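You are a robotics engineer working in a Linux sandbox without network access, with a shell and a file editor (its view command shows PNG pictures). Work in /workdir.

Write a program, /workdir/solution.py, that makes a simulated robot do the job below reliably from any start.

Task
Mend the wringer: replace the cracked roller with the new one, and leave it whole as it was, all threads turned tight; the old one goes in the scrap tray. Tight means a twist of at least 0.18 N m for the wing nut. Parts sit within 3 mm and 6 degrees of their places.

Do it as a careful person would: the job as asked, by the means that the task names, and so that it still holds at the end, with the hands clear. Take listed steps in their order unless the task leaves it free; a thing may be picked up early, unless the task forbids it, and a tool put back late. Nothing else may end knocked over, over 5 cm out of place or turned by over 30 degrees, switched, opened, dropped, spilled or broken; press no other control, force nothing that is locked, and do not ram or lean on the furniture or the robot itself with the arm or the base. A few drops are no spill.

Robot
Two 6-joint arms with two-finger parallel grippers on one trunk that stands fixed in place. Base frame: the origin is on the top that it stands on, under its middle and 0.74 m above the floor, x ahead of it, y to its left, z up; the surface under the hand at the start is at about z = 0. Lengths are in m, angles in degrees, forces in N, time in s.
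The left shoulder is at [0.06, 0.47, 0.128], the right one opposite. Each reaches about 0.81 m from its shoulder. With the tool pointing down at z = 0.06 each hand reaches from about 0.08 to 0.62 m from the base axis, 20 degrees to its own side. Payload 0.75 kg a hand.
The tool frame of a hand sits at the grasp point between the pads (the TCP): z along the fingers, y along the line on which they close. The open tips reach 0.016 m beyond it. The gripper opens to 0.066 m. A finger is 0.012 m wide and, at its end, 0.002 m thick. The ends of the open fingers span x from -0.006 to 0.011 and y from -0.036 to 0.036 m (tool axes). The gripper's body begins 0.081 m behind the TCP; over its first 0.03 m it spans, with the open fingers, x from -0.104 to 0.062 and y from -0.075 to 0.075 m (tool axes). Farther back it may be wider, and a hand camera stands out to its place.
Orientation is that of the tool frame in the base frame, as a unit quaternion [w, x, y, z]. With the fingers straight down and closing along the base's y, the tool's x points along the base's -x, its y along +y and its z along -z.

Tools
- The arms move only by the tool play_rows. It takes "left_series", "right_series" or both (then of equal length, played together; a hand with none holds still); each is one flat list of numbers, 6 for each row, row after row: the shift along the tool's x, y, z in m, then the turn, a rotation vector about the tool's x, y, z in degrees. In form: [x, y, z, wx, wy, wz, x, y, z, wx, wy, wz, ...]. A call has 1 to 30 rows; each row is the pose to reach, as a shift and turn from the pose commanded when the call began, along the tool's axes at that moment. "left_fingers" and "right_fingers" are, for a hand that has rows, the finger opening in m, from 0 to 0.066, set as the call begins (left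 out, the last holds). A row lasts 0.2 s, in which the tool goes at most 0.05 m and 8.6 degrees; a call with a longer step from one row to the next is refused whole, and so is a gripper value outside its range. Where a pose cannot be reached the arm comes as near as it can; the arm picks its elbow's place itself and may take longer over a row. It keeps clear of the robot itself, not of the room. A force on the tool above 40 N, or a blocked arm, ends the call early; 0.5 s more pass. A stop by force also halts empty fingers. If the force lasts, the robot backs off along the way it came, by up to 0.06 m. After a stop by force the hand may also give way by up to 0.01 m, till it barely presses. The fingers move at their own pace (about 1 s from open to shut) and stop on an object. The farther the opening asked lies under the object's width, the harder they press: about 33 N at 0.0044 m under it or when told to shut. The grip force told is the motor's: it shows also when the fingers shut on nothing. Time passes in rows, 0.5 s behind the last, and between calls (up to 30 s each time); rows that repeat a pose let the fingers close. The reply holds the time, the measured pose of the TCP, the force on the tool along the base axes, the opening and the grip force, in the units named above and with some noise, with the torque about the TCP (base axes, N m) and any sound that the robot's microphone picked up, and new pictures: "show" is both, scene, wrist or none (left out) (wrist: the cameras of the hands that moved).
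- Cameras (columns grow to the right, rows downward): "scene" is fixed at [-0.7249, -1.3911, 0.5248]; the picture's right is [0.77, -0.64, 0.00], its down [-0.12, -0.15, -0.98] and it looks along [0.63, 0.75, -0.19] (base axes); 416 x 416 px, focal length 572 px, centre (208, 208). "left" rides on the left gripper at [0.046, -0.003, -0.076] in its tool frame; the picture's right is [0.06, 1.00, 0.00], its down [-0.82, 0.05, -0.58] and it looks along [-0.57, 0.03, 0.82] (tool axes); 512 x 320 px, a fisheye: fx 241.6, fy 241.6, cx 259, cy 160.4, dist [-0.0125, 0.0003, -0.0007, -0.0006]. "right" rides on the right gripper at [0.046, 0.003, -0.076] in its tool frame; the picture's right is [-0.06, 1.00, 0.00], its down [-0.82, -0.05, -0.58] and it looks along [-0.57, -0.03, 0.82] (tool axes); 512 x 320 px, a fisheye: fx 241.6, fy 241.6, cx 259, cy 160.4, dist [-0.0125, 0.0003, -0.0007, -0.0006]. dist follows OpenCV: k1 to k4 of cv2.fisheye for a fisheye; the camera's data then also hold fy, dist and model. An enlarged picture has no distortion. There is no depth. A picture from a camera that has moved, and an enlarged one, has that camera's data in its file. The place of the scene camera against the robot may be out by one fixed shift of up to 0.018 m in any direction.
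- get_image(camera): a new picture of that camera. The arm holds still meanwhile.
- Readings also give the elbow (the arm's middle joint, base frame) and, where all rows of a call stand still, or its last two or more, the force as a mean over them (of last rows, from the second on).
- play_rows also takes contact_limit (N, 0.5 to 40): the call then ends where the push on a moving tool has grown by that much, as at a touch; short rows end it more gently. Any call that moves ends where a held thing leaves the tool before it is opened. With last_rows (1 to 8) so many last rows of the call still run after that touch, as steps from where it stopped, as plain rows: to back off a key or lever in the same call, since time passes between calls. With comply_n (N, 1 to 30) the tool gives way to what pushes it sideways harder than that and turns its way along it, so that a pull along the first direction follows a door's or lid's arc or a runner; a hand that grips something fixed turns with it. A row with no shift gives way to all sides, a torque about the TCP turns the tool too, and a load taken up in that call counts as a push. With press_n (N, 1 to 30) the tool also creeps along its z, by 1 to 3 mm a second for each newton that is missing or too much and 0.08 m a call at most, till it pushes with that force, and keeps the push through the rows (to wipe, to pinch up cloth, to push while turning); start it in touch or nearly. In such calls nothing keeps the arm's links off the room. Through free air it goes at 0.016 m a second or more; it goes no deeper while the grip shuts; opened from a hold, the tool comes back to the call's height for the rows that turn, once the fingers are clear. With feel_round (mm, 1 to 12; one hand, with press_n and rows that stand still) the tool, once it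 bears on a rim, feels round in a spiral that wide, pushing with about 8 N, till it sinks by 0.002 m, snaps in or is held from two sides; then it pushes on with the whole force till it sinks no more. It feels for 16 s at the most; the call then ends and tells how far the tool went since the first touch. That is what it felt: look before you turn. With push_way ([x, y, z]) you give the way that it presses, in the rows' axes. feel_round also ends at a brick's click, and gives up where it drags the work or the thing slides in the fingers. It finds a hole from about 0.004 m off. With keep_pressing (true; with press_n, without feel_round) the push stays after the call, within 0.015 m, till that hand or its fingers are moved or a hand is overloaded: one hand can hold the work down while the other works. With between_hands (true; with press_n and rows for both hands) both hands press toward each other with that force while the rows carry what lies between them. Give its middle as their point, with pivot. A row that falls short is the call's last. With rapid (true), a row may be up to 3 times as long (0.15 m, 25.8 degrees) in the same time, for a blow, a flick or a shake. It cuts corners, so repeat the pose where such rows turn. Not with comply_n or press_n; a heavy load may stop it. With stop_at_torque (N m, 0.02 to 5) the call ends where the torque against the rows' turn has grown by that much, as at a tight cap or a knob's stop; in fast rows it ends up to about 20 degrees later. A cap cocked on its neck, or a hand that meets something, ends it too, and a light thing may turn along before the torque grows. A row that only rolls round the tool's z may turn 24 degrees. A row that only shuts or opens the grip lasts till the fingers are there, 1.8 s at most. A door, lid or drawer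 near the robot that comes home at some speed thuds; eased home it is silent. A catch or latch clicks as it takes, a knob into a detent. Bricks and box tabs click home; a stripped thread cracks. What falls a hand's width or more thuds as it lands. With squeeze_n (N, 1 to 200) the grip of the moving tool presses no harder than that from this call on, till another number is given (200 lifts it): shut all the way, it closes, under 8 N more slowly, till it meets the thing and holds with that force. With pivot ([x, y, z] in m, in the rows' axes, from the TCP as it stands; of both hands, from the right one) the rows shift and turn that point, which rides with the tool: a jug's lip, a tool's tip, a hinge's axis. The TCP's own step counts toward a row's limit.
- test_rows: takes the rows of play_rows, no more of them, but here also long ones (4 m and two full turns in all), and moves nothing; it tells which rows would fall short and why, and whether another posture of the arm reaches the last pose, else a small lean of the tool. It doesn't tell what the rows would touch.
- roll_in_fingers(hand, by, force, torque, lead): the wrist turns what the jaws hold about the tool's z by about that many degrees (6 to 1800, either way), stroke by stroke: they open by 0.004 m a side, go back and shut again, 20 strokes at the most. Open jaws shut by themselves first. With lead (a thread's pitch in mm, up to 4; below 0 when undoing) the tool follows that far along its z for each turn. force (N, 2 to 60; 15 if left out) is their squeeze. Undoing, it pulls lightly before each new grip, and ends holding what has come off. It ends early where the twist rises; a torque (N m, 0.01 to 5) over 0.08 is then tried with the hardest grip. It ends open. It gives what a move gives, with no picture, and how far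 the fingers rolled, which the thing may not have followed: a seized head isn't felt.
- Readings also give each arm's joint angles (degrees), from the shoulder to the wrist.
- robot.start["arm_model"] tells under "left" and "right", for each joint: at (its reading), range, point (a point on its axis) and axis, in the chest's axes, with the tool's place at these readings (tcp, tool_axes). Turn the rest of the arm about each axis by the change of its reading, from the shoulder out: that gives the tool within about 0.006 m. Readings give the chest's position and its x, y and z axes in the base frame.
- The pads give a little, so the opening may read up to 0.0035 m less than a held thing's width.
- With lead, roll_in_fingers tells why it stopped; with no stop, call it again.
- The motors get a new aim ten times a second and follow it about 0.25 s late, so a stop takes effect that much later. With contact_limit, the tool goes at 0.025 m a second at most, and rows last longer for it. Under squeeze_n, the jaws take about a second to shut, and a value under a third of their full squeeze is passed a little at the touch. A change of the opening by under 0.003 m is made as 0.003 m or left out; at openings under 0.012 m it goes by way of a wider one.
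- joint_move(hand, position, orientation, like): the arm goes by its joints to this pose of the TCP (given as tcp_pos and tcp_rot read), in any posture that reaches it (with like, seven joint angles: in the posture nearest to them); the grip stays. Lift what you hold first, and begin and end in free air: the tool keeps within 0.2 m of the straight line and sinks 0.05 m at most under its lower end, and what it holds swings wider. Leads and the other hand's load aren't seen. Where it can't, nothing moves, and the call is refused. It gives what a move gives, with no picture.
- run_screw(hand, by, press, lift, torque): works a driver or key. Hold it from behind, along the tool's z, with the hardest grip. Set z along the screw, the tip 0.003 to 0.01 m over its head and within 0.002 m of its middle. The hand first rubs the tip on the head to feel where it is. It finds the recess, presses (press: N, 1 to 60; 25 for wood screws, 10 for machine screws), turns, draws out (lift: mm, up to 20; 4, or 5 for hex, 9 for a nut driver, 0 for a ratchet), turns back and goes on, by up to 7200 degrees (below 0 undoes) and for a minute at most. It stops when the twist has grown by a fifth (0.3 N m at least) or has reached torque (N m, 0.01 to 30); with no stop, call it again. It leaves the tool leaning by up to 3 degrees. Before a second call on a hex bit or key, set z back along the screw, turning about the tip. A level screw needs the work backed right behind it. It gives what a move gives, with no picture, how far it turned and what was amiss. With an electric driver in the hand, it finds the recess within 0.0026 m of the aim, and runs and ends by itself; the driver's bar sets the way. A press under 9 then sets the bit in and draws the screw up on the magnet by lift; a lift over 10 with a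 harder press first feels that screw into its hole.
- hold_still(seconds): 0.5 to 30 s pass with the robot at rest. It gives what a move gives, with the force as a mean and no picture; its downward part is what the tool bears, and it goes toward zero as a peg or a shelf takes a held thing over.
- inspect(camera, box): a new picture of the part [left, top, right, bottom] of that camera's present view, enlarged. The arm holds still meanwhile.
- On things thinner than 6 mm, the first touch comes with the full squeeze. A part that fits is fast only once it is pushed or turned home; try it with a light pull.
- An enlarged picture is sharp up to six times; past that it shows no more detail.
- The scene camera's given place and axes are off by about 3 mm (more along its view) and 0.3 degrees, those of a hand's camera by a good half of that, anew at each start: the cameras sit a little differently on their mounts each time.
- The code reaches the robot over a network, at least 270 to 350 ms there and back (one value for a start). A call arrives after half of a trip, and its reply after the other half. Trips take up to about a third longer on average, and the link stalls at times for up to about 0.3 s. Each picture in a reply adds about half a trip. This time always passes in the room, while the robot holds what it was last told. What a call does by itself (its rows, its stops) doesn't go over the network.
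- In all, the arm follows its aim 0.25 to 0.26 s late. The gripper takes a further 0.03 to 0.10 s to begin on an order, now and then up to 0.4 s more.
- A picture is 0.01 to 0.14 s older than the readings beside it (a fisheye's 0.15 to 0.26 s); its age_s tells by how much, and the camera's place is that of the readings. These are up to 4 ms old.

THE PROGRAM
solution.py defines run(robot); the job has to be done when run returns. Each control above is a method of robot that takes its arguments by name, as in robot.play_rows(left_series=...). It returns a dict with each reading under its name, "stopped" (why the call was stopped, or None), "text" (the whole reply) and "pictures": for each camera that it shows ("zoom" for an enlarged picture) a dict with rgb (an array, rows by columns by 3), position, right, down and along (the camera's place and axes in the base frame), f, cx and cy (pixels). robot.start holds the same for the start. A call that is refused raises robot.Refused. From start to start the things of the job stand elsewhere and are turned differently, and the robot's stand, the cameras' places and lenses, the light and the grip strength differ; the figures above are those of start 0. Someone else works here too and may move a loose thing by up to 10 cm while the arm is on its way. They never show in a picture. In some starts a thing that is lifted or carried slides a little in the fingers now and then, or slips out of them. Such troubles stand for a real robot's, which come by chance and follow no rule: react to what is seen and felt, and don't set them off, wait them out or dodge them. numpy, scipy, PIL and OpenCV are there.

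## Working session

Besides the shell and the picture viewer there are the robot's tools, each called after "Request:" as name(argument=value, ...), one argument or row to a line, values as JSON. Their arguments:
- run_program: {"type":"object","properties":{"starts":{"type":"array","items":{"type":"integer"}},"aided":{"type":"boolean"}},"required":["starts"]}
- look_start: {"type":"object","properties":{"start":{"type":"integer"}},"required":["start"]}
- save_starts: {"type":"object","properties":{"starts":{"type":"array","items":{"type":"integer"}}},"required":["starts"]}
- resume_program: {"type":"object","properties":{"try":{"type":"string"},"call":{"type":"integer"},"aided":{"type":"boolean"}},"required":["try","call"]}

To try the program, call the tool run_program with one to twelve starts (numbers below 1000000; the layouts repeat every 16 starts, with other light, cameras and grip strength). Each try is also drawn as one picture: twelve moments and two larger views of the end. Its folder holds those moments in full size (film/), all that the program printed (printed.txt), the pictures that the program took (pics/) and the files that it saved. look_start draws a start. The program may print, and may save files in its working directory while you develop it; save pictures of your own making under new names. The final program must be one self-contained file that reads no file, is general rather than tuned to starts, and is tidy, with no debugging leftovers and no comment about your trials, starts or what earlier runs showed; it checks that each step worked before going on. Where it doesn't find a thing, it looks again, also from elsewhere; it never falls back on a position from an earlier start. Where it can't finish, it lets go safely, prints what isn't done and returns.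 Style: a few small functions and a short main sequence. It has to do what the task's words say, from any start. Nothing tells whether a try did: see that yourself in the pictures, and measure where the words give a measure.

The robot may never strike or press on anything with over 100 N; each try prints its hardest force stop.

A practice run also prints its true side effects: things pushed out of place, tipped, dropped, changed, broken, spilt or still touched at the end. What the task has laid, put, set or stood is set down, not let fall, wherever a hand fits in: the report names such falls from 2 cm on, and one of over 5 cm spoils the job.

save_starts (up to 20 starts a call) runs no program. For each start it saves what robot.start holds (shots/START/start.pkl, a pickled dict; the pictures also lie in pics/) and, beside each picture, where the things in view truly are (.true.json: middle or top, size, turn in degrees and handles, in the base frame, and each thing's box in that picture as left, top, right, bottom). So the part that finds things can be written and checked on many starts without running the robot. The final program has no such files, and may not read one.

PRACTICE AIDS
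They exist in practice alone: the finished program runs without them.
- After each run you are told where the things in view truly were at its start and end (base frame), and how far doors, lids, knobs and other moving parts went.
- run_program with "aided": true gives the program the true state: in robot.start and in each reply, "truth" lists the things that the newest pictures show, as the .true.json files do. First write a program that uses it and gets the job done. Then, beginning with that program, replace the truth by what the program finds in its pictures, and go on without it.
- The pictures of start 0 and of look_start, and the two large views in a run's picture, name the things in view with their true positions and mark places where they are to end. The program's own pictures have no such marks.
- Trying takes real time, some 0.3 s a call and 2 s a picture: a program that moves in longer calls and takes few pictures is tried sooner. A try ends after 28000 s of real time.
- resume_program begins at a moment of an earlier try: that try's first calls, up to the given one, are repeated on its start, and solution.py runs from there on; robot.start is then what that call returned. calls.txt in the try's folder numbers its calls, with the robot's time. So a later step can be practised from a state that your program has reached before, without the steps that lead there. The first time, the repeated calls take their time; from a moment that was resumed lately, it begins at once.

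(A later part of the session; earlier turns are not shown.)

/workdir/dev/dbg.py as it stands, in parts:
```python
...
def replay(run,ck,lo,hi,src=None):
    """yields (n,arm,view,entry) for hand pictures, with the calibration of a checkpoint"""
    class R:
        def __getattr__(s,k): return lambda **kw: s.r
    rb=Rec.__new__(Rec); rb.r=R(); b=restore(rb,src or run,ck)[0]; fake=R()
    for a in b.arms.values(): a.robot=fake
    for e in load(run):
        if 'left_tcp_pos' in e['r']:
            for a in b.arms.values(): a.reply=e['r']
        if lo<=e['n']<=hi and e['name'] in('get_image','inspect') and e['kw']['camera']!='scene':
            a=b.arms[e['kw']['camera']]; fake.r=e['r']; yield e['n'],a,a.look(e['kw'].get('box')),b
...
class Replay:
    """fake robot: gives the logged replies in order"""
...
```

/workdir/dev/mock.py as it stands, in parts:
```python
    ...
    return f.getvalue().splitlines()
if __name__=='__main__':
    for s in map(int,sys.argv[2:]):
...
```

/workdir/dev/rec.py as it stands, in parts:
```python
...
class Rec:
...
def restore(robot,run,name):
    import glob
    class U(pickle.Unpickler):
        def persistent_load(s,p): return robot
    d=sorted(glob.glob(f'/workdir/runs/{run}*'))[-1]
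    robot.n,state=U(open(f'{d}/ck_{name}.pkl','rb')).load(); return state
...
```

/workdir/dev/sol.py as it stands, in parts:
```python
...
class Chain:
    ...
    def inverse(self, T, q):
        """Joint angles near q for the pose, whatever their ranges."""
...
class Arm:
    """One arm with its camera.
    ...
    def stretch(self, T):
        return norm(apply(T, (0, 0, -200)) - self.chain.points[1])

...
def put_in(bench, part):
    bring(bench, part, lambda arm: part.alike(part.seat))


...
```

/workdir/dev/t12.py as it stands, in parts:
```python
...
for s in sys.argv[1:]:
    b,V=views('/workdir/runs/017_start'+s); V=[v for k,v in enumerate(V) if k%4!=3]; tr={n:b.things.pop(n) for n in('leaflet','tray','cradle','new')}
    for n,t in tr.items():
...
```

Request:
run_program(
  starts=[1,5,11,14],
  aided=true,
)

```text
start 1: the program ran to its end; ended at 1601 s after 838 calls; force stops 0; side effects: none; picture: runs/019_start1/film.png
truly, at the start (base frame, m): new roller middle [0.244, 0.158, 0.023], turned -180.0 degrees; pressure bar middle [0.31, -0.06, 0.165], turned -90.0 degrees; sprung bearing middle [0.31, 0.071, 0.13], turned -90.0 degrees; sprung bearing middle [0.31, -0.192, 0.13], turned -90.0 degrees; wing nut middle [0.31, 0.1, 0.184], turned -90.0 degrees; wing nut middle [0.31, -0.22, 0.184], turned -90.0 degrees; cracked roller middle [0.31, -0.06, 0.102], turned -90.0 degrees; scrap top [0.36, -0.39, 0.004], turned -90.0 degrees; wringer handwheel middle [0.31, -0.09, 0.057], turned to 0.0 degrees (shut 0.0, open 360.0); roller cradle middle [0.35, 0.24, 0.021], turned 0.0 degrees; wringer leaflet middle [0.573, -0.055, 0.133], turned -93.0 degrees; scrap tray middle [0.36, -0.39, 0.015], turned -90.0 degrees
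truly, at the end (base frame, m): new roller middle [0.311, -0.061, 0.102], turned 90.0 degrees; pressure bar middle [0.311, -0.059, 0.165], turned -90.0 degrees; sprung bearing middle [0.31, 0.072, 0.13], turned -90.0 degrees; sprung bearing middle [0.31, -0.192, 0.13], turned -92.0 degrees; wing nut middle [0.31, 0.1, 0.184], turned -4.0 degrees; wing nut middle [0.31, -0.22, 0.184], turned -110.0 degrees; cracked roller middle [0.36, -0.389, 0.027], turned 0.0 degrees; scrap top [0.36, -0.39, 0.004], turned -90.0 degrees; scrap tray middle [0.36, -0.39, 0.015], turned -90.0 degrees; roller cradle middle [0.35, 0.24, 0.021], turned 0.0 degrees; wringer handwheel middle [0.31, -0.09, 0.057], turned to 0.0 degrees (shut 0.0, open 360.0)
truly, parts that move: wringer handwheel turns from 0 (shut) to 360 (open) degrees: 0 at the start, 0 to 0 on the way, 0 at the end
reached step 13 calls 838 real 1320 s cpu 85
the new roller did not go home
!! at call 409
the left bearing did not go home
!! at call 469
the right wing nut did not go home
!! at call 724

start 5: the program ran to its end; ended at 1506 s after 793 calls; force stops 0; side effects: none; picture: runs/019_start5/film.png
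truly, at the start (base frame, m): new roller middle [0.396, 0.15, 0.028], turned -86.0 degrees; pressure bar middle [0.31, -0.06, 0.165], turned -90.0 degrees; sprung bearing middle [0.31, 0.071, 0.13], turned -90.0 degrees; sprung bearing middle [0.31, -0.192, 0.13], turned -90.0 degrees; wing nut middle [0.31, 0.1, 0.184], turned -90.0 degrees; wing nut middle [0.31, -0.22, 0.184], turned -90.0 degrees; cracked roller middle [0.31, -0.06, 0.102], turned -90.0 degrees; scrap top [0.36, -0.39, 0.004], turned -90.0 degrees; wringer handwheel middle [0.31, -0.09, 0.057], turned to 0.0 degrees (shut 0.0, open 360.0); wringer leaflet middle [0.53, -0.088, 0.133], turned -85.0 degrees; roller cradle middle [0.35, 0.24, 0.021], turned 0.0 degrees; scrap tray middle [0.36, -0.39, 0.015], turned -90.0 degrees
truly, at the end (base frame, m): new roller middle [0.31, -0.06, 0.102], turned -90.0 degrees; pressure bar middle [0.31, -0.059, 0.165], turned -90.0 degrees; sprung bearing middle [0.31, 0.071, 0.13], turned -90.0 degrees; sprung bearing middle [0.31, -0.191, 0.13], turned -90.0 degrees; wing nut middle [0.31, 0.1, 0.184], turned -12.0 degrees; wing nut middle [0.31, -0.22, 0.184], turned -98.0 degrees; cracked roller middle [0.361, -0.39, 0.027], turned 0.0 degrees; scrap top [0.36, -0.39, 0.004], turned -90.0 degrees; scrap tray middle [0.36, -0.39, 0.015], turned -90.0 degrees; roller cradle middle [0.35, 0.24, 0.021], turned 0.0 degrees; wringer handwheel middle [0.31, -0.09, 0.057], turned to 0.0 degrees (shut 0.0, open 360.0)
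truly, parts that move: wringer handwheel turns from 0 (shut) to 360 (open) degrees: 0 at the start, 0 to 0 on the way, 0 at the end
reached step 13 calls 793 real 1233 s cpu 83

start 11: the program ran to its end; ended at 611 s after 317 calls; force stops 0; side effects: wr bearing0 is still touched; picture: runs/019_start11/film.png
truly, at the start (base frame, m): new roller middle [0.226, 0.201, 0.031], turned -33.0 degrees; pressure bar middle [0.31, -0.11, 0.165], turned -90.0 degrees; sprung bearing middle [0.31, 0.021, 0.13], turned -90.0 degrees; sprung bearing middle [0.31, -0.242, 0.13], turned -90.0 degrees; wing nut middle [0.31, 0.05, 0.184], turned -90.0 degrees; wing nut middle [0.31, -0.27, 0.184], turned -90.0 degrees; cracked roller middle [0.31, -0.11, 0.102], turned -90.0 degrees; scrap top [0.36, -0.44, 0.004], turned -90.0 degrees; wringer handwheel middle [0.31, -0.14, 0.057], turned to 0.0 degrees (shut 0.0, open 360.0); wringer leaflet middle [0.492, -0.12, 0.133], turned -91.0 degrees; roller cradle middle [0.28, 0.219, 0.021], turned 11.0 degrees; scrap tray middle [0.36, -0.44, 0.015], turned -90.0 degrees
truly, at the end (base frame, m): new roller middle [0.226, 0.201, 0.031], turned -33.0 degrees; pressure bar middle [0.191, -0.111, 0.008], turned -90.0 degrees; sprung bearing middle [0.311, 0.022, 0.172], turned -90.0 degrees; sprung bearing middle [0.31, -0.242, 0.13], turned -90.0 degrees; wing nut middle [0.248, 0.312, 0.011], turned -90.0 degrees; wing nut middle [0.111, -0.249, 0.011], turned -90.0 degrees; cracked roller middle [0.31, -0.11, 0.102], turned -90.0 degrees; scrap top [0.36, -0.44, 0.004], turned -90.0 degrees; wringer handwheel middle [0.31, -0.14, 0.057], turned to 0.0 degrees (shut 0.0, open 360.0); wringer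 leaflet middle [0.492, -0.12, 0.133], turned -91.0 degrees; roller cradle middle [0.28, 0.219, 0.021], turned 11.0 degrees; scrap tray middle [0.36, -0.44, 0.015], turned -90.0 degrees
truly, parts that move: wringer handwheel turns from 0 (shut) to 360 (open) degrees: 0 at the start, 0 to 0 on the way, 0 at the end
reached step 4 calls 317 real 496 s cpu 45
[ 16. 128. 240.] is out of reach
!! at call 317
[ 16. 128. 240.] is out of reach
!! at call 317
[ 16. 128. 240.] is out of reach
!! at call 317
[ 16. 128. 240.] is out of reach
!! at call 317
[ 16. 128. 240.] is out of reach
!! at call 317
Traceback (most recent call last):
sol.Trouble: the left bearing could not be moved

start 14: the program ran to its end; ended at 517 s after 280 calls; force stops 0; side effects: none; picture: runs/019_start14/film.png
truly, at the start (base frame, m): new roller middle [0.2, 0.159, 0.027], turned -141.0 degrees; pressure bar middle [0.31, -0.01, 0.165], turned -90.0 degrees; sprung bearing middle [0.31, 0.122, 0.13], turned -90.0 degrees; sprung bearing middle [0.31, -0.142, 0.13], turned -90.0 degrees; wing nut middle [0.31, 0.15, 0.184], turned -90.0 degrees; wing nut middle [0.31, -0.17, 0.184], turned -90.0 degrees; cracked roller middle [0.31, -0.01, 0.102], turned -90.0 degrees; scrap top [0.36, -0.34, 0.004], turned -90.0 degrees; wringer handwheel middle [0.31, -0.04, 0.057], turned to 0.0 degrees (shut 0.0, open 360.0); scrap tray middle [0.36, -0.34, 0.015], turned -90.0 degrees; roller cradle middle [0.249, 0.254, 0.021], turned 5.0 degrees; wringer leaflet middle [0.565, -0.018, 0.133], turned -103.0 degrees
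truly, at the end (base frame, m): new roller middle [0.2, 0.159, 0.027], turned -141.0 degrees; pressure bar middle [0.31, -0.01, 0.165], turned -90.0 degrees; wing nut middle [0.248, 0.35, 0.011], turned -90.0 degrees; wing nut middle [0.151, -0.23, 0.011], turned -86.0 degrees; cracked roller middle [0.31, -0.01, 0.102], turned -90.0 degrees; scrap top [0.36, -0.34, 0.004], turned -90.0 degrees; roller cradle middle [0.249, 0.254, 0.021], turned 5.0 degrees; scrap tray middle [0.36, -0.34, 0.015], turned -90.0 degrees; wringer handwheel middle [0.31, -0.04, 0.057], turned to 0.0 degrees (shut 0.0, open 360.0)
truly, parts that move: wringer handwheel turns from 0 (shut) to 360 (open) degrees: 0 at the start, 0 to 0 on the way, 0 at the end
reached step 3 calls 280 real 482 s cpu 94
no hand can move the pressure bar
!! at call 280
no hand can move the pressure bar
!! at call 280
no hand can move the pressure bar
!! at call 280
no hand can move the pressure bar
!! at call 280
no hand can move the pressure bar
!! at call 280
Traceback (most recent call last):
sol.Trouble: the pressure bar could not be moved
```

```bash
cd /workdir; sed -n '/^## 7/,/^## 9/p' runs/019_start1/detail.txt | cut -c1-130 | sed 's/  */ /g'
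```

```text
## 7 putting in the new roller
 plan new roller left [ 0. -13. 3.] [127.28 127.28 -0. ] [ 7.94 7.76 -89.63]
 travel right 14 [[47.0, -330.0, 79.0], [-41.0, -325.0, 300.0]]
 travel left 14 [[-57.0, 433.0, 302.0], [-79.0, 210.0, 90.0]]
 cal left [-0.04 1.59 0.01 0.18 -0.13 -0.03] 0.67 110
 fit new roller [-0.42 0.91 -0.06 0. 0.01 0.02] 1.00 173
 shut new roller [-0.51 0.91 0.03 0.12 0.12 -0.01] 44.900000000000006 [ 0.1 -0.9 1.9]
 cal left [ 0.11 1.04 -0.09 0. 0.04 0.13] 0.90 61
 fit new roller [-0.05 -0.83 0.24 -0.03 -0.04 -0.1 ] 0.98 243
 travel left 14 [[-79.0, 221.0, 195.0], [-0.0, 13.0, 195.0]]
 travel right 14 [[-42.0, -329.0, 301.0], [-15.0, -215.0, 235.0]]
 cal right [-0.52 0.48 0.16 -0.32 0.05 -0.15] 0.80 360
 fit new roller [ 0.12 -1.23 -0. 0.09 0. 0.07] 0.71 68
 cal right [-0.33 0.2 0.1 -0.08 -0.04 -0.04] 0.80 362
 fit new roller [-0.13 -0.32 0.15 -0.17 0. -0.09] 0.64 83
 lower 33.5 [-0.29 0.52 -1.75] [ 5.3 -15.1 -3.7]
 lower 30.5 [ 0.01 -0.18 1.55] [ 1.4 -6.1 -5.6]
 lower 27.5 [-1.1 1.85 -2.05] [ 1.4 -3.8 -6.4]
 lower 24.5 [-0. -0.55 1.24] [ 5.1 -12. -4.1]
 lower 21.5 [-1.01 2.19 -3.94] [-0.2 0.6 -8.1]
 lower 18.5 [-0.21 1.08 -0.45] [ 0.2 -2.3 -6.2]
 lower 15.5 [-1.12 1.81 -2.65] [ 1.1 -1.9 -6.9]
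 lower 12.5 [-0.52 -0.21 2.95] [ 3.1 -7.8 -5.3]
 lower 9.5 [-0.22 1.03 -2.25] [ 3.6 -8.6 -5.6]
 lower 6.5 [-0.32 1.13 1.15] [ 0.7 -5.4 -6.5]
 lower 3.5 [-0.33 1.24 1.65] [ 0.9 -0.9 -7.2]
 lower 2.0 [0.28 0.13 5.05] [ 1.1 -3.7 -6.2]
 lower 0.5 [-0.93 1.74 1.26] [-1.5 4.7 -8.2]
 lower -1.0 [ 0.17 -0.28 6.35] [ 2.2 -3.6 -4.3]
 set down new roller 5.346621716298898 [ 0.19 -0.29 5.45 -0.44 -0.2 0.05]
 cal right [ 0.1 0.16 -0.37 -0.03 0.05 -0.05] 0.79 362
 fit new roller [ 0.28 -0.58 -0.02 0.13 -0. 0.03] 0.76 50
 off by [ 0.47 -0.87 5.43 -0.31 -0.2 0.08]
the new roller did not go home
!! at call 409
 cal right [-0.07 0.12 -0.23 -0.03 -0.03 -0.01] 0.80 373
 fit new roller [-0.21 0.35 0.12 -0.2 -0. -0.08] 0.75 80
 cal right [-0.15 0.2 -0.02 -0.03 -0.06 0. ] 0.79 364
 fit new roller [-0.05 -0.06 0.04 0.11 0. -0.03] 0.67 79
 lower 33.5 [-0.58 -0.47 -0.88] [-0.3 -0.8 -5.6]
 lower 30.5 [ 0.02 -2.17 0.42] [ 2.8 -9. -3.8]
 lower 27.5 [ 0.11 -0.54 -1.58] [ 0.4 -0.4 -5.2]
 lower 24.5 [ 0.21 -1.62 -2.58] [ 3.7 -10.6 -3.6]
 lower 21.5 [ 0.6 0.49 -1.38] [ 1.6 -2.4 -4.7]
 lower 18.5 [ 1. -0.4 -0.58] [-1.1 1.7 -6.1]
 lower 15.5 [-0.3 0.23 -3.08] [-3.6 8.8 -7.8]
 lower 12.5 [ 0.2 -0.97 0.32] [ 0.5 -0.8 -5.5]
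 lower 9.5 [-0.41 -0.25 -2.38] [-0.6 -1.1 -6.2]
 lower 6.5 [ 0.39 -0.83 -2.38] [ 3.9 -9.2 -3.7]
 lower 3.5 [-0.11 1.39 -2.78] [-1.3 5.7 -8.4]
 lower 2.0 [ 0.49 -0.52 1.12] [ 0.6 -0.2 -5.7]
 lower 0.5 [ 0.29 -0.31 0.22] [ 0.6 -2.7 -5.1]
 lower -1.0 [ 0.19 -0.21 1.71] [ 1.7 -4.8 -1.8]
 lower -2.5 [ 0.09 -0.11 3.21] [-1.6 5.8 -5.3]
 lower -4.0 [ 0.09 -0.41 4.61] [-1.3 4. -5.3]
 lower -5.5 [ 0.29 -0.71 6.11] [-0.6 0.3 -3. ]
 set down new roller 0.6118705240527618 [ 0.28 -0.72 0.7 -0.38 -0.38 -0.11]
 cal right [-0.01 0.07 -0.17 -0.02 0.02 -0.05] 0.75 361
 fit new roller [ 0.01 -1. -0.07 0.14 -0. -0.01] 0.77 44
 cal left [ 0.1 -1.32 -0.07 0.22 -0.21 0.11] 0.78 343
== checkpoint 8 at call 440
## 8 putting in the left bearing
 plan left bearing left [ 0. -2.5 47. ] [127.28 127.28 -0. ] [-0.2 -0.02 -1.32]
 travel right 14 [[-14.0, -212.0, 235.0], [-41.0, -325.0, 300.0]]
 travel left 14 [[-14.0, 12.0, 155.0], [-220.0, 298.0, 91.0]]
 cal left [-0.17 0.1 0.43 -0.19 -0.02 -0.08] 0.58 164
 fit left bearing [-0.03 0.89 0.28 -0. 0. 0.6 ] 0.83 86
 shut left bearing [ 0.6 -0.53 0.46 -0.01 -0.01 0.16] 16.6 [-0.6 -0.9 0.8]
 cal left [-0.05 -0.11 0.02 -0.01 0. -0.03] 0.44 25
 fit left bearing [-0.23 0. -0.06 -0.34 -0.21 1.97] 0.67 329
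 travel left 14 [[-219.0, 298.0, 255.0], [0.0, 128.0, 255.0]]
 cal left [-0.07 -0.25 -0.46 -0.09 -0.21 -0.01] 0.80 368
 fit left bearing [-0.08 -0.31 -0.15 -0.37 0.22 -2.87] 0.59 330
 cal left [-0.14 0.09 0.07 -0.06 -0.06 0. ] 0.82 362
 fit left bearing [ 0.12 -0.24 -0.37 -0.04 -0.33 3.4 ] 0.60 326
 lower 26.5 [0.4 0.24 0.17] [-0.4 0.8 -1.5]
 lower 23.5 [1. 0.15 0.67] [-1.4 0.8 -0.4]
 lower 20.5 [-0.51 0.37 0.59] [-2. 4.3 -2.9]
 lower 17.5 [ 0.6 -0.52 2.19] [ 1. -0.9 0.2]
 lower 14.5 [ 0.1 -1.1 2.89] [ 0.9 -1.4 0.3]
 lower 11.5 [ 0.2 -1.29 4.1 ] [ 1.1 -3.7 5.5]
 set down left bearing 15.602839703437553 [ 0.43 -1.47 15.58 -0.21 -0.27 -0.06]
 off by [ 0.43 -1.47 15.58 -0.21 -0.27 -0.06]
the left bearing did not go home
!! at call 469
 cal left [ 0.16 0.32 -0.29 -0.1 -0.08 0.03] 0.82 381
 fit left bearing [ 0.06 -0.77 0.41 -0.76 -0.01 -0.03] 0.65 329
 cal left [-0.24 0.21 0.07 0.04 -0.05 0.01] 0.81 377
 fit left bearing [ 0.37 -0.26 0.09 -0.31 -0.09 0.1 ] 0.58 324
 lower 26.5 [-0.21 -0.59 0.84] [ 0.8 -0.4 -0.4]
 lower 23.5 [-0.51 0.02 0.15] [-3.1 3.1 -2.7]
 lower 20.5 [-0.42 -0.47 -0.35] [ 0.4 0.3 -0.9]
 lower 17.5 [ 0.48 -0.76 -1.15] [-0.4 1.1 -3.1]
 lower 14.5 [ 0.68 -0.76 0.95] [ 1.4 -1.2 0.4]
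 lower 11.5 [ 0.48 -0.75 0.46] [ 0.8 -1.6 0.8]
 lower 8.5 [ 0.58 -1.05 2.47] [ 1.9 -3.3 2.3]
 lower 5.5 [ 0.57 -0.63 -0.42] [ 4.1 -3.8 -1. ]
 lower 2.5 [ 0.17 -0.63 0.18] [ 3.8 -4.4 0.7]
 lower 1.0 [ 0.27 -0.02 -0.41] [ 3.3 -3.8 -0.2]
 lower -0.5 [ 0.27 -0.02 1.09] [ 2.4 -2.4 0. ]
 lower -2.0 [0.16 0.08 1.49] [-0.6 0.6 -0.4]
 lower -3.5 [0.17 0.28 2.89] [-0.5 2. -2.3]
 lower -5.0 [0.17 0.18 4.4 ] [-2.6 2.8 -1.3]
 lower -6.5 [ 0.37 -0.73 5.8 ] [-0.2 -0.9 3.3]
 set down left bearing -0.6964765724304414 [ 0.73 -1.19 -0.73 -0.56 -0.43 0.03]
 cal left [ 0.09 -0.45 -0.39 -0.3 -0.19 -0. ] 0.89 549
== checkpoint 9 at call 499
## 9 putting in the right bearing
```

```bash
cd /workdir; sed -n '/^## 12/,$p' runs/019_start1/detail.txt | cut -c1-130 | sed 's/  */ /g' | grep -v ' cal ' | awk 'NR<48 || NR>66'; echo; sed -n '/^## 4/,$p' runs/019_start11/detail.txt | cut -c1-130 | sed 's/  */ /g' | head -14
```

```text
## 12 screwing on the right wing nut
 plan right wing nut right [ 0. 1. 19.3] [-127.28 127.28 0. ] [ 0.05 0.03 -0.11]
 travel left 14 [[1.0, 159.0, 235.0], [-59.0, 435.0, 300.0]]
 travel right 14 [[-43.0, -327.0, 301.0], [-200.0, -198.0, 65.0]]
 fit right wing nut [-1.33 -1.71 -0.64 -0. 0. -0.18] 0.81 74
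 shut right wing nut [ 0.53 -0.18 -0.13 0.08 -0.11 -0.11] 16.8 [-0.3 -0.3 -0.2]
 fit right wing nut [-0.59 -0.67 1.53 -0.5 0.06 0.5 ] 0.55 328
 travel right 14 [[-202.0, -200.0, 225.0], [0.0, -158.0, 225.0]]
 fit right wing nut [-0.07 0.86 -0.63 0.28 0.18 -0.79] 0.56 251
 fit right wing nut [0.1 0.09 0.12 0.05 0.02 0.04] 0.60 248
 lower 6.8 [-0.45 -0.28 -0.07] [ 0. 0.1 -0.3]
 lower 3.8 [0.15 0.93 1.82] [ 1.1 -0.2 2. ]
 lower 2.3 [0.34 1.03 3.31] [2.1 1.5 4.3]
 set down right wing nut 5.610069526789232 [ 0.49 1.15 5.62 0.38 -0.45 0.06]
 off by [ 0.49 1.15 5.62 0.38 -0.45 0.06]
the right wing nut did not go home
!! at call 724
 fit right wing nut [-0.3 -0.6 -0.1 -0.24 0.08 0.02] 0.47 318
 fit right wing nut [ 0.23 0.67 -0.13 0.18 -0.12 0.08] 0.56 248
 lower 6.8 [0.17 0.21 0.46] [ 0.7 0.7 -0.8]
 lower 3.8 [0.45 0.41 1.15] [-0.8 -0.4 -0.9]
 lower 2.3 [ 0.33 -0.2 -0.46] [ 0.7 -0.5 -3.5]
 lower 0.8 [-0.07 -0.1 1.03] [-0.8 -1.5 -1.2]
 lower -0.7 [0.62 0.01 2.53] [-0.1 -0.6 1.9]
 set down right wing nut 1.8289054188790033 [ 0.68 0.02 1.84 0.06 -0.16 -0.1 ]
 stroke -180 [-0.08 -0.09 0.11] [-1.9 -2.6 1.2]
 pull 9 0.2 [ -0.8 -2.9 -13.9]
 fit right wing nut [ 0.13 -0.16 0.02 0.01 0.01 -0.92] 0.62 92
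 take right wing nut 180.1 -164 [-0.48 0.44 0.1 ] 16.8
 stroke -180 [-0.17 0.02 0.11] [ 0.5 -1.6 3.3]
 fit right wing nut [ 0.26 -0.18 0.02 0. -0.03 1.64] 0.73 114
 take right wing nut 179.5 18 [-0.02 -0.39 -0.55] 16.8
 stroke -180 [-0.11 0.02 0.11] [ 1.2 -1. 1.1]
 fit right wing nut [-0.07 -0.03 0.02 -0. -0.01 0.13] 0.73 91
 take right wing nut 178.8 -161 [ 0.07 0.85 -0.12] 16.8
 stroke -180 [-0.06 -0.16 0.07] [-1. -4. 0.5]
 fit right wing nut [ 0.08 0.05 0.02 -0. 0. -2.18] 0.67 91
 take right wing nut 178.2 17 [ 0.24 -0.51 0.48] 16.8
 stroke -180 [-0.07 -0.1 0.11] [ 0.2 -2. 0.2]
 fit right wing nut [ 0.08 -0.04 0.01 0.01 -0.04 1.86] 0.80 115
 take right wing nut 177.6 -161 [-0.7 -0.97 -0.99] 16.8
 stroke -180 [ 0.05 -0.17 0.11] [-0.5 -1.3 -0.6]
 fit right wing nut [-0.1 -0.08 0.02 -0. 0.02 -1.76] 0.71 91
 take right wing nut 177.0 18 [ 0.41 -0.43 0.31] 16.8
 stroke -180 [ 0. -0.15 0.1 ] [-1.4 -2. -0.7]
 fit right wing nut [ 0.04 -0.13 0.02 0.01 -0.03 1.59] 0.70 115
 take right wing nut 176.3 -160 [0.21 0.44 0.31] 16.8
 STOP stopped in row 3 (right hand): the torque grew by the amount asked; the commanded pose is now the measured one
 stroke -36 [ 0.08 -0.07 -0.07] [-0.9 0.4 -0.8]
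== checkpoint 13 at call 837
 travel right 14 [[1.0, -160.0, 236.0], [-41.0, -325.0, 300.0]]

## 4 taking out the left bearing
 plan left bearing left [ 0. -2.5 47. ] [127.28 127.28 -0. ] [0. 0. 0.]
 travel right 14 [[-121.0, 1.0, 66.0], [-36.0, -274.0, 300.0]]
 travel left 14 [[-38.0, 483.0, 299.0], [0.0, 129.0, 196.0]]
 cal left [-0.02 0.58 -0.64 -0.14 -0.37 0.12] 0.87 557
 shut left bearing [-0.43 0.38 -0.59 0.07 0.12 -0.08] 16.7 [-0.7 1.7 0.2]
 cal left [-0.02 0.02 -0.37 -0.08 -0.14 0.05] 0.82 377
 fit left bearing [ 0.52 -1.39 -0.15 -1.6 0.66 0.36] 0.59 311
 travel left 14 [[-0.0, 130.0, 240.0], [-221.0, 279.0, 300.0]]
[ 16. 128. 240.] is out of reach
!! at call 317
 travel left 14 [[-0.0, 130.0, 240.0], [-221.0, 279.0, 300.0]]
[ 16. 128. 240.] is out of reach
!! at call 317
```

```bash
cd /workdir/dev; cp sol.py old/sol19.py 2>/dev/null || (mkdir old; cp sol.py old/sol19.py); cat > t14.py <<'E'
from dbg import *
import sys,io,contextlib
def resume(run,k):
    rb=Rec.__new__(Rec); rb.r=None; b=restore(rb,run,str(k)); rp=Replay('/workdir/runs/'+run); rp.k=[e['n'] for e in rp.L].index(rb.n)
    last=[e['r'] for e in rp.L[:rp.k+1] if 'left_tcp_pos' in e['r']][-1]
    for a in b.arms: a.robot=rp; a.reply=last
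    return b,rp
if __name__=='__main__':
    b,rp=resume('019_start1',7); old=Arm.play; out=[]
    def play(s,cmds,opening=None,**k):
        q0=s.q; r=old(s,cmds,opening,**k)
        if s.name=='left' and len(cmds)>2:
            qn=s.chain.inverse(cmds[-1],s.q); ql=s.chain.inverse(cmds[-2],s.q); qr=s.chain.inverse(s.read,s.q)
            out.append(f"{rp.n} st{s.stretch(s.tool):.0f} moved{(s.q-q0)[1:3]} q-cmd{(qr-ql)[1:3]} q-neutral{(qr-qn)[1:3]} lag{s.lag[1:3]} sag{s.sag[1:3]}")
        return r
    Arm.play=play
    with contextlib.redirect_stdout(io.StringIO()): put_in(b,b.new)
    print('\n'.join(out))
E
python3 t14.py | sed 's/  */ /g'; cd ..; grep -h -B3 -A1 STOP runs/019_start[15]/detail.txt | grep -v cal | grep -v ' fit' | cut -c1-70
```

```text
  take left wing nut 173.2 99 [0.29 0.5  0.04] 16.8
   STOP stopped in row 3 (left hand): the torque grew by the amount as
   stroke -35 [ 0.1   0.1  -0.08] [ 1.5 -2.2  3.2]
  take left wing nut 173.1 89 [-0.08 -0.13 -0.73] 16.8
   STOP stopped in row 3 (left hand): the torque grew by the amount as
   stroke -30 [ 0.07  0.08 -0.1 ] [ 2.  -1.6  4.3]
--
  take right wing nut 173.2 21 [-0.55  0.29 -0.39] 16.8
   STOP stopped in row 5 (right hand): the torque grew by the amount a
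   stroke -63 [ 0.08  0.   -0.11] [-2.  -1.6 -0.7]
  take right wing nut 173.0 -17 [ 0.43  0.19 -0.27] 16.8
   STOP stopped in row 3 (right hand): the torque grew by the amount a
   stroke -36 [ 0.08 -0.07 -0.07] [-0.9  0.4 -0.8]
--
  take left wing nut 173.2 95 [0.4  0.04 0.43] 17.0
   STOP stopped in row 4 (left hand): the torque grew by the amount as
   stroke -48 [-0.02  0.01 -0.09] [0.5 0.2 0.6]
  take left wing nut 173.1 80 [0.06 0.03 0.08] 17.0
   STOP stopped in row 3 (left hand): the torque grew by the amount as
   stroke -30 [ 0.01 -0.07 -0.02] [-1.4  1.5  0.2]
--
  take right wing nut 173.2 14 [-0.29 -0.4  -0.07] 17.0
   STOP stopped in row 5 (right hand): the torque grew by the amount a
   stroke -52 [ 0.1  -0.01 -0.11] [-1.2 -2.3  0.7]
  take right wing nut 173.0 -4 [-0.26  0.29 -0.37] 17.0
   STOP stopped in row 4 (right hand): the torque grew by the amount a
   stroke -38 [ 0.05 -0.06 -0.05] [-1.2 -0.6 -0.5]Traceback (most recent call last):
  File "/workdir/dev/t14.py", line 9, in <module>
    b,rp=resume('019_start1',7); old=Arm.play; out=[]
         ~~~~~~^^^^^^^^^^^^^^^^
  File "/workdir/dev/t14.py", line 4, in resume
    rb=Rec.__new__(Rec); rb.r=None; b=restore(rb,run,str(k)); rp=Replay('/workdir/runs/'+run); rp.k=[e['n'] for e in rp.L].index(rb.n)
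                                      ~~~~~~~^^^^^^^^^^^^^^^
  File "/workdir/dev/rec.py", line 46, in restore
    robot.n,state=U(open(f'{d}/ck_{name}.pkl','rb')).load(); return state
                    ~~~~^^^^^^^^^^^^^^^^^^^^^^^^^^^
FileNotFoundError: [Errno 2] No such file or directory: '/workdir/runs/019_start14/ck_7.pkl'
```

```bash
cd /workdir/dev; sed -i "s#d=sorted(glob.glob(f'/workdir/runs/{run}\*'))\[-1\]#d=sorted(glob.glob(f'/workdir/runs/{run}*'))[0]#" rec.py; python3 t14.py | sed 's/  */ /g'
```

```text
375 st413 moved[32.9 8.4] q-cmd[ 0.22 -0.26] q-neutral[0.79 0.29] lag[0.56 0.57] sag[ 0.44 -0.07]
377 st397 moved[2.4 3.7] q-cmd[ 0.07 -0.46] q-neutral[0.62 0.13] lag[0.56 0.57] sag[0.78 0.28]
378 st392 moved[0.5 1.3] q-cmd[ 0.02 -0.01] q-neutral[0.57 0.56] lag[0.56 0.57] sag[0.67 0.16]
379 st395 moved[ 0.1 -0.8] q-cmd[0.08 0.56] q-neutral[0.64 0. ] lag[0.56 0.57] sag[0.63 0.36]
380 st393 moved[-0.1 0.5] q-cmd[ 0.56 -0.22] q-neutral[0.56 0.34] lag[0.56 0.55] sag[0.64 0.2 ]
382 st395 moved[ 0. -0.4] q-cmd[1.94 0.91] q-neutral[1.41 0.35] lag[0.56 0.55] sag[0.64 0.25]
383 st396 moved[-1.1 -0.4] q-cmd[1.72 1.01] q-neutral[1.2 0.44] lag[0.56 0.55] sag[0.64 0.25]
386 st582 moved[ 29.6 -68.8] q-cmd[ 3.04 -0.15] q-neutral[2.53 0.3 ] lag[0.56 0.55] sag[1.19 0.44]
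389 st579 moved[-1.7 2.5] q-cmd[ 3.27 -0.26] q-neutral[2.77 0.16] lag[0.56 0.55] sag[2.49 0.37]
390 st579 moved[-0.1 0. ] q-cmd[ 3.67 -0.8 ] q-neutral[ 3.17 -0.38] lag[0.56 0.55] sag[ 2.81 -0. ]
391 st578 moved[-0.3 0.6] q-cmd[ 3.45 -0.19] q-neutral[2.95 0.22] lag[0.56 0.55] sag[ 3.09 -0.36]
393 st578 moved[ 0. -0.2] q-cmd[2.76 0.95] q-neutral[2.82 0.29] lag[0.56 0.55] sag[ 3.14 -0.3 ]
394 st576 moved[-0.2 1.3] q-cmd[3.21 0.4 ] q-neutral[2.69 0.88] lag[0.56 0.55] sag[ 3.14 -0.26]
395 st576 moved[0. 0.1] q-cmd[2.23 0.07] q-neutral[2.71 0.21] lag[0.56 0.55] sag[ 3.14 -0.26]
396 st574 moved[-0.1 1.2] q-cmd[2.29 0.05] q-neutral[2.76 0.74] lag[0.56 0.55] sag[ 3.14 -0.26]
397 st574 moved[0. 0.1] q-cmd[ 2.32 -0.04] q-neutral[2.81 0.09] lag[0.56 0.55] sag[ 3.14 -0.26]
398 st572 moved[0. 1.6] q-cmd[2.47 0.07] q-neutral[2.91 0.82] lag[0.56 0.55] sag[ 3.14 -0.26]
399 st572 moved[-0.1 0. ] q-cmd[2.73 1.07] q-neutral[2.8 0.42] lag[0.56 0.55] sag[ 3.14 -0.26]
400 st570 moved[0. 1.] q-cmd[2.37 0.05] q-neutral[2.81 0.79] lag[0.56 0.55] sag[ 3.14 -0.26]
401 st571 moved[ 0. -0.4] q-cmd[2.15 0.43] q-neutral[ 2.68 -0.03] lag[0.56 0.55] sag[ 3.14 -0.26]
402 st568 moved[-0.1 1.6] q-cmd[2.22 0.27] q-neutral[2.67 1.01] lag[0.56 0.55] sag[ 3.14 -0.26]
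403 st568 moved[0. 0.] q-cmd[2.17 0.77] q-neutral[2.68 0.31] lag[0.56 0.55] sag[ 3.14 -0.26]
404 st567 moved[0. 0.6] q-cmd[ 2.05 -0.18] q-neutral[2.53 0.51] lag[0.56 0.55] sag[ 3.14 -0.26]
405 st568 moved[ 0. -0.3] q-cmd[2.02 0.35] q-neutral[ 2.54 -0.11] lag[0.56 0.55] sag[ 3.14 -0.26]
406 st566 moved[0. 0.9] q-cmd[ 2.09 -0.2 ] q-neutral[2.56 0.49] lag[0.56 0.55] sag[ 3.14 -0.26]
407 st567 moved[ 0. -0.6] q-cmd[1.92 0.27] q-neutral[ 2.45 -0.19] lag[0.56 0.55] sag[ 3.14 -0.26]
409 st580 moved[-0.4 -8. ] q-cmd[1.64 0.95] q-neutral[2.14 0.53] lag[0.56 0.55] sag[ 3.14 -0.26]
410 st581 moved[ 0.1 -0.7] q-cmd[1.62 0.32] q-neutral[ 2.13 -0.11] lag[0.56 0.55] sag[ 3.14 -0.26]
412 st578 moved[0.7 1.9] q-cmd[ 1.65 -0.4 ] q-neutral[2.13 0.3 ] lag[0.57 0.55] sag[ 2.48 -0.55]
413 st579 moved[ 0. -0.7] q-cmd[1.49 0.42] q-neutral[ 2. -0.01] lag[0.57 0.53] sag[ 2.37 -0.23]
414 st578 moved[0. 0.6] q-cmd[ 1.52 -0.34] q-neutral[2.03 0.27] lag[0.57 0.53] sag[ 2.27 -0.25]
416 st579 moved[ 0. -0.5] q-cmd[ 2.61 -0.23] q-neutral[ 2.13 -0.36] lag[0.57 0.52] sag[ 2.24 -0.16]
417 st578 moved[0. 0.4] q-cmd[ 2.65 -0.29] q-neutral[2.13 0.12] lag[0.57 0.52] sag[ 2.26 -0.16]
418 st578 moved[0. 0.] q-cmd[2.11 0.17] q-neutral[2.11 0.18] lag[0.57 0.52] sag[ 2.28 -0.16]
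419 st577 moved[0. 1.] q-cmd[ 2.73 -0.33] q-neutral[2.22 0.09] lag[0.57 0.52] sag[ 2.28 -0.16]
420 st577 moved[0. 0.3] q-cmd[ 2.85 -0.75] q-neutral[ 2.33 -0.34] lag[0.57 0.52] sag[ 2.28 -0.16]
421 st575 moved[0. 1.] q-cmd[ 2.79 -0.32] q-neutral[2.27 0.1 ] lag[0.57 0.52] sag[ 2.28 -0.16]
422 st574 moved[-0.1 0.8] q-cmd[ 2.83 -0.18] q-neutral[2.31 0.24] lag[0.57 0.52] sag[ 2.28 -0.16]
423 st573 moved[0. 0.5] q-cmd[ 2.87 -0.44] q-neutral[ 2.34 -0.01] lag[0.57 0.52] sag[ 2.28 -0.16]
424 st572 moved[0. 0.4] q-cmd[ 2.79 -0.43] q-neutral[2.27 0.01] lag[0.57 0.52] sag[ 2.28 -0.16]
425 st570 moved[0. 1.] q-cmd[ 2.83 -0.11] q-neutral[2.31 0.33] lag[0.57 0.52] sag[ 2.28 -0.16]
426 st571 moved[0. 0.] q-cmd[ 2.82 -0.71] q-neutral[ 2.29 -0.28] lag[0.57 0.52] sag[ 2.28 -0.16]
427 st568 moved[-0.1 1.1] q-cmd[ 2.75 -0.07] q-neutral[2.22 0.36] lag[0.57 0.52] sag[ 2.28 -0.16]
428 st567 moved[0. 0.6] q-cmd[2.67 0.07] q-neutral[2.15 0.5 ] lag[0.57 0.52] sag[ 2.28 -0.16]
429 st566 moved[0. 0.7] q-cmd[1.62 0. ] q-neutral[2.13 0.61] lag[0.57 0.52] sag[ 2.28 -0.16]
430 st567 moved[ 0. -0.4] q-cmd[1.56 0.4 ] q-neutral[ 2.1 -0.05] lag[0.57 0.52] sag[ 2.28 -0.16]
431 st566 moved[0. 0.5] q-cmd[ 1.49 -0.33] q-neutral[2. 0.28] lag[0.57 0.52] sag[ 2.28 -0.16]
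432 st566 moved[-0.1 0.2] q-cmd[ 1.49 -0.01] q-neutral[2.01 0.07] lag[0.57 0.52] sag[ 2.28 -0.16]
433 st565 moved[-0.2 0.3] q-cmd[ 1.19 -0.26] q-neutral[1.7 0.36] lag[0.57 0.52] sag[ 2.28 -0.16]
434 st565 moved[0.1 0. ] q-cmd[1.2 0.48] q-neutral[1.74 0.02] lag[0.57 0.52] sag[ 2.28 -0.16]
435 st565 moved[-0.1 0.1] q-cmd[ 1.22 -0.88] q-neutral[ 1.73 -0.26] lag[0.57 0.52] sag[ 2.28 -0.16]
439 st573 moved[-2.4 -4.9] q-cmd[1.85 0.97] q-neutral[1.37 0.29] lag[0.57 0.52] sag[ 2.28 -0.16]
```

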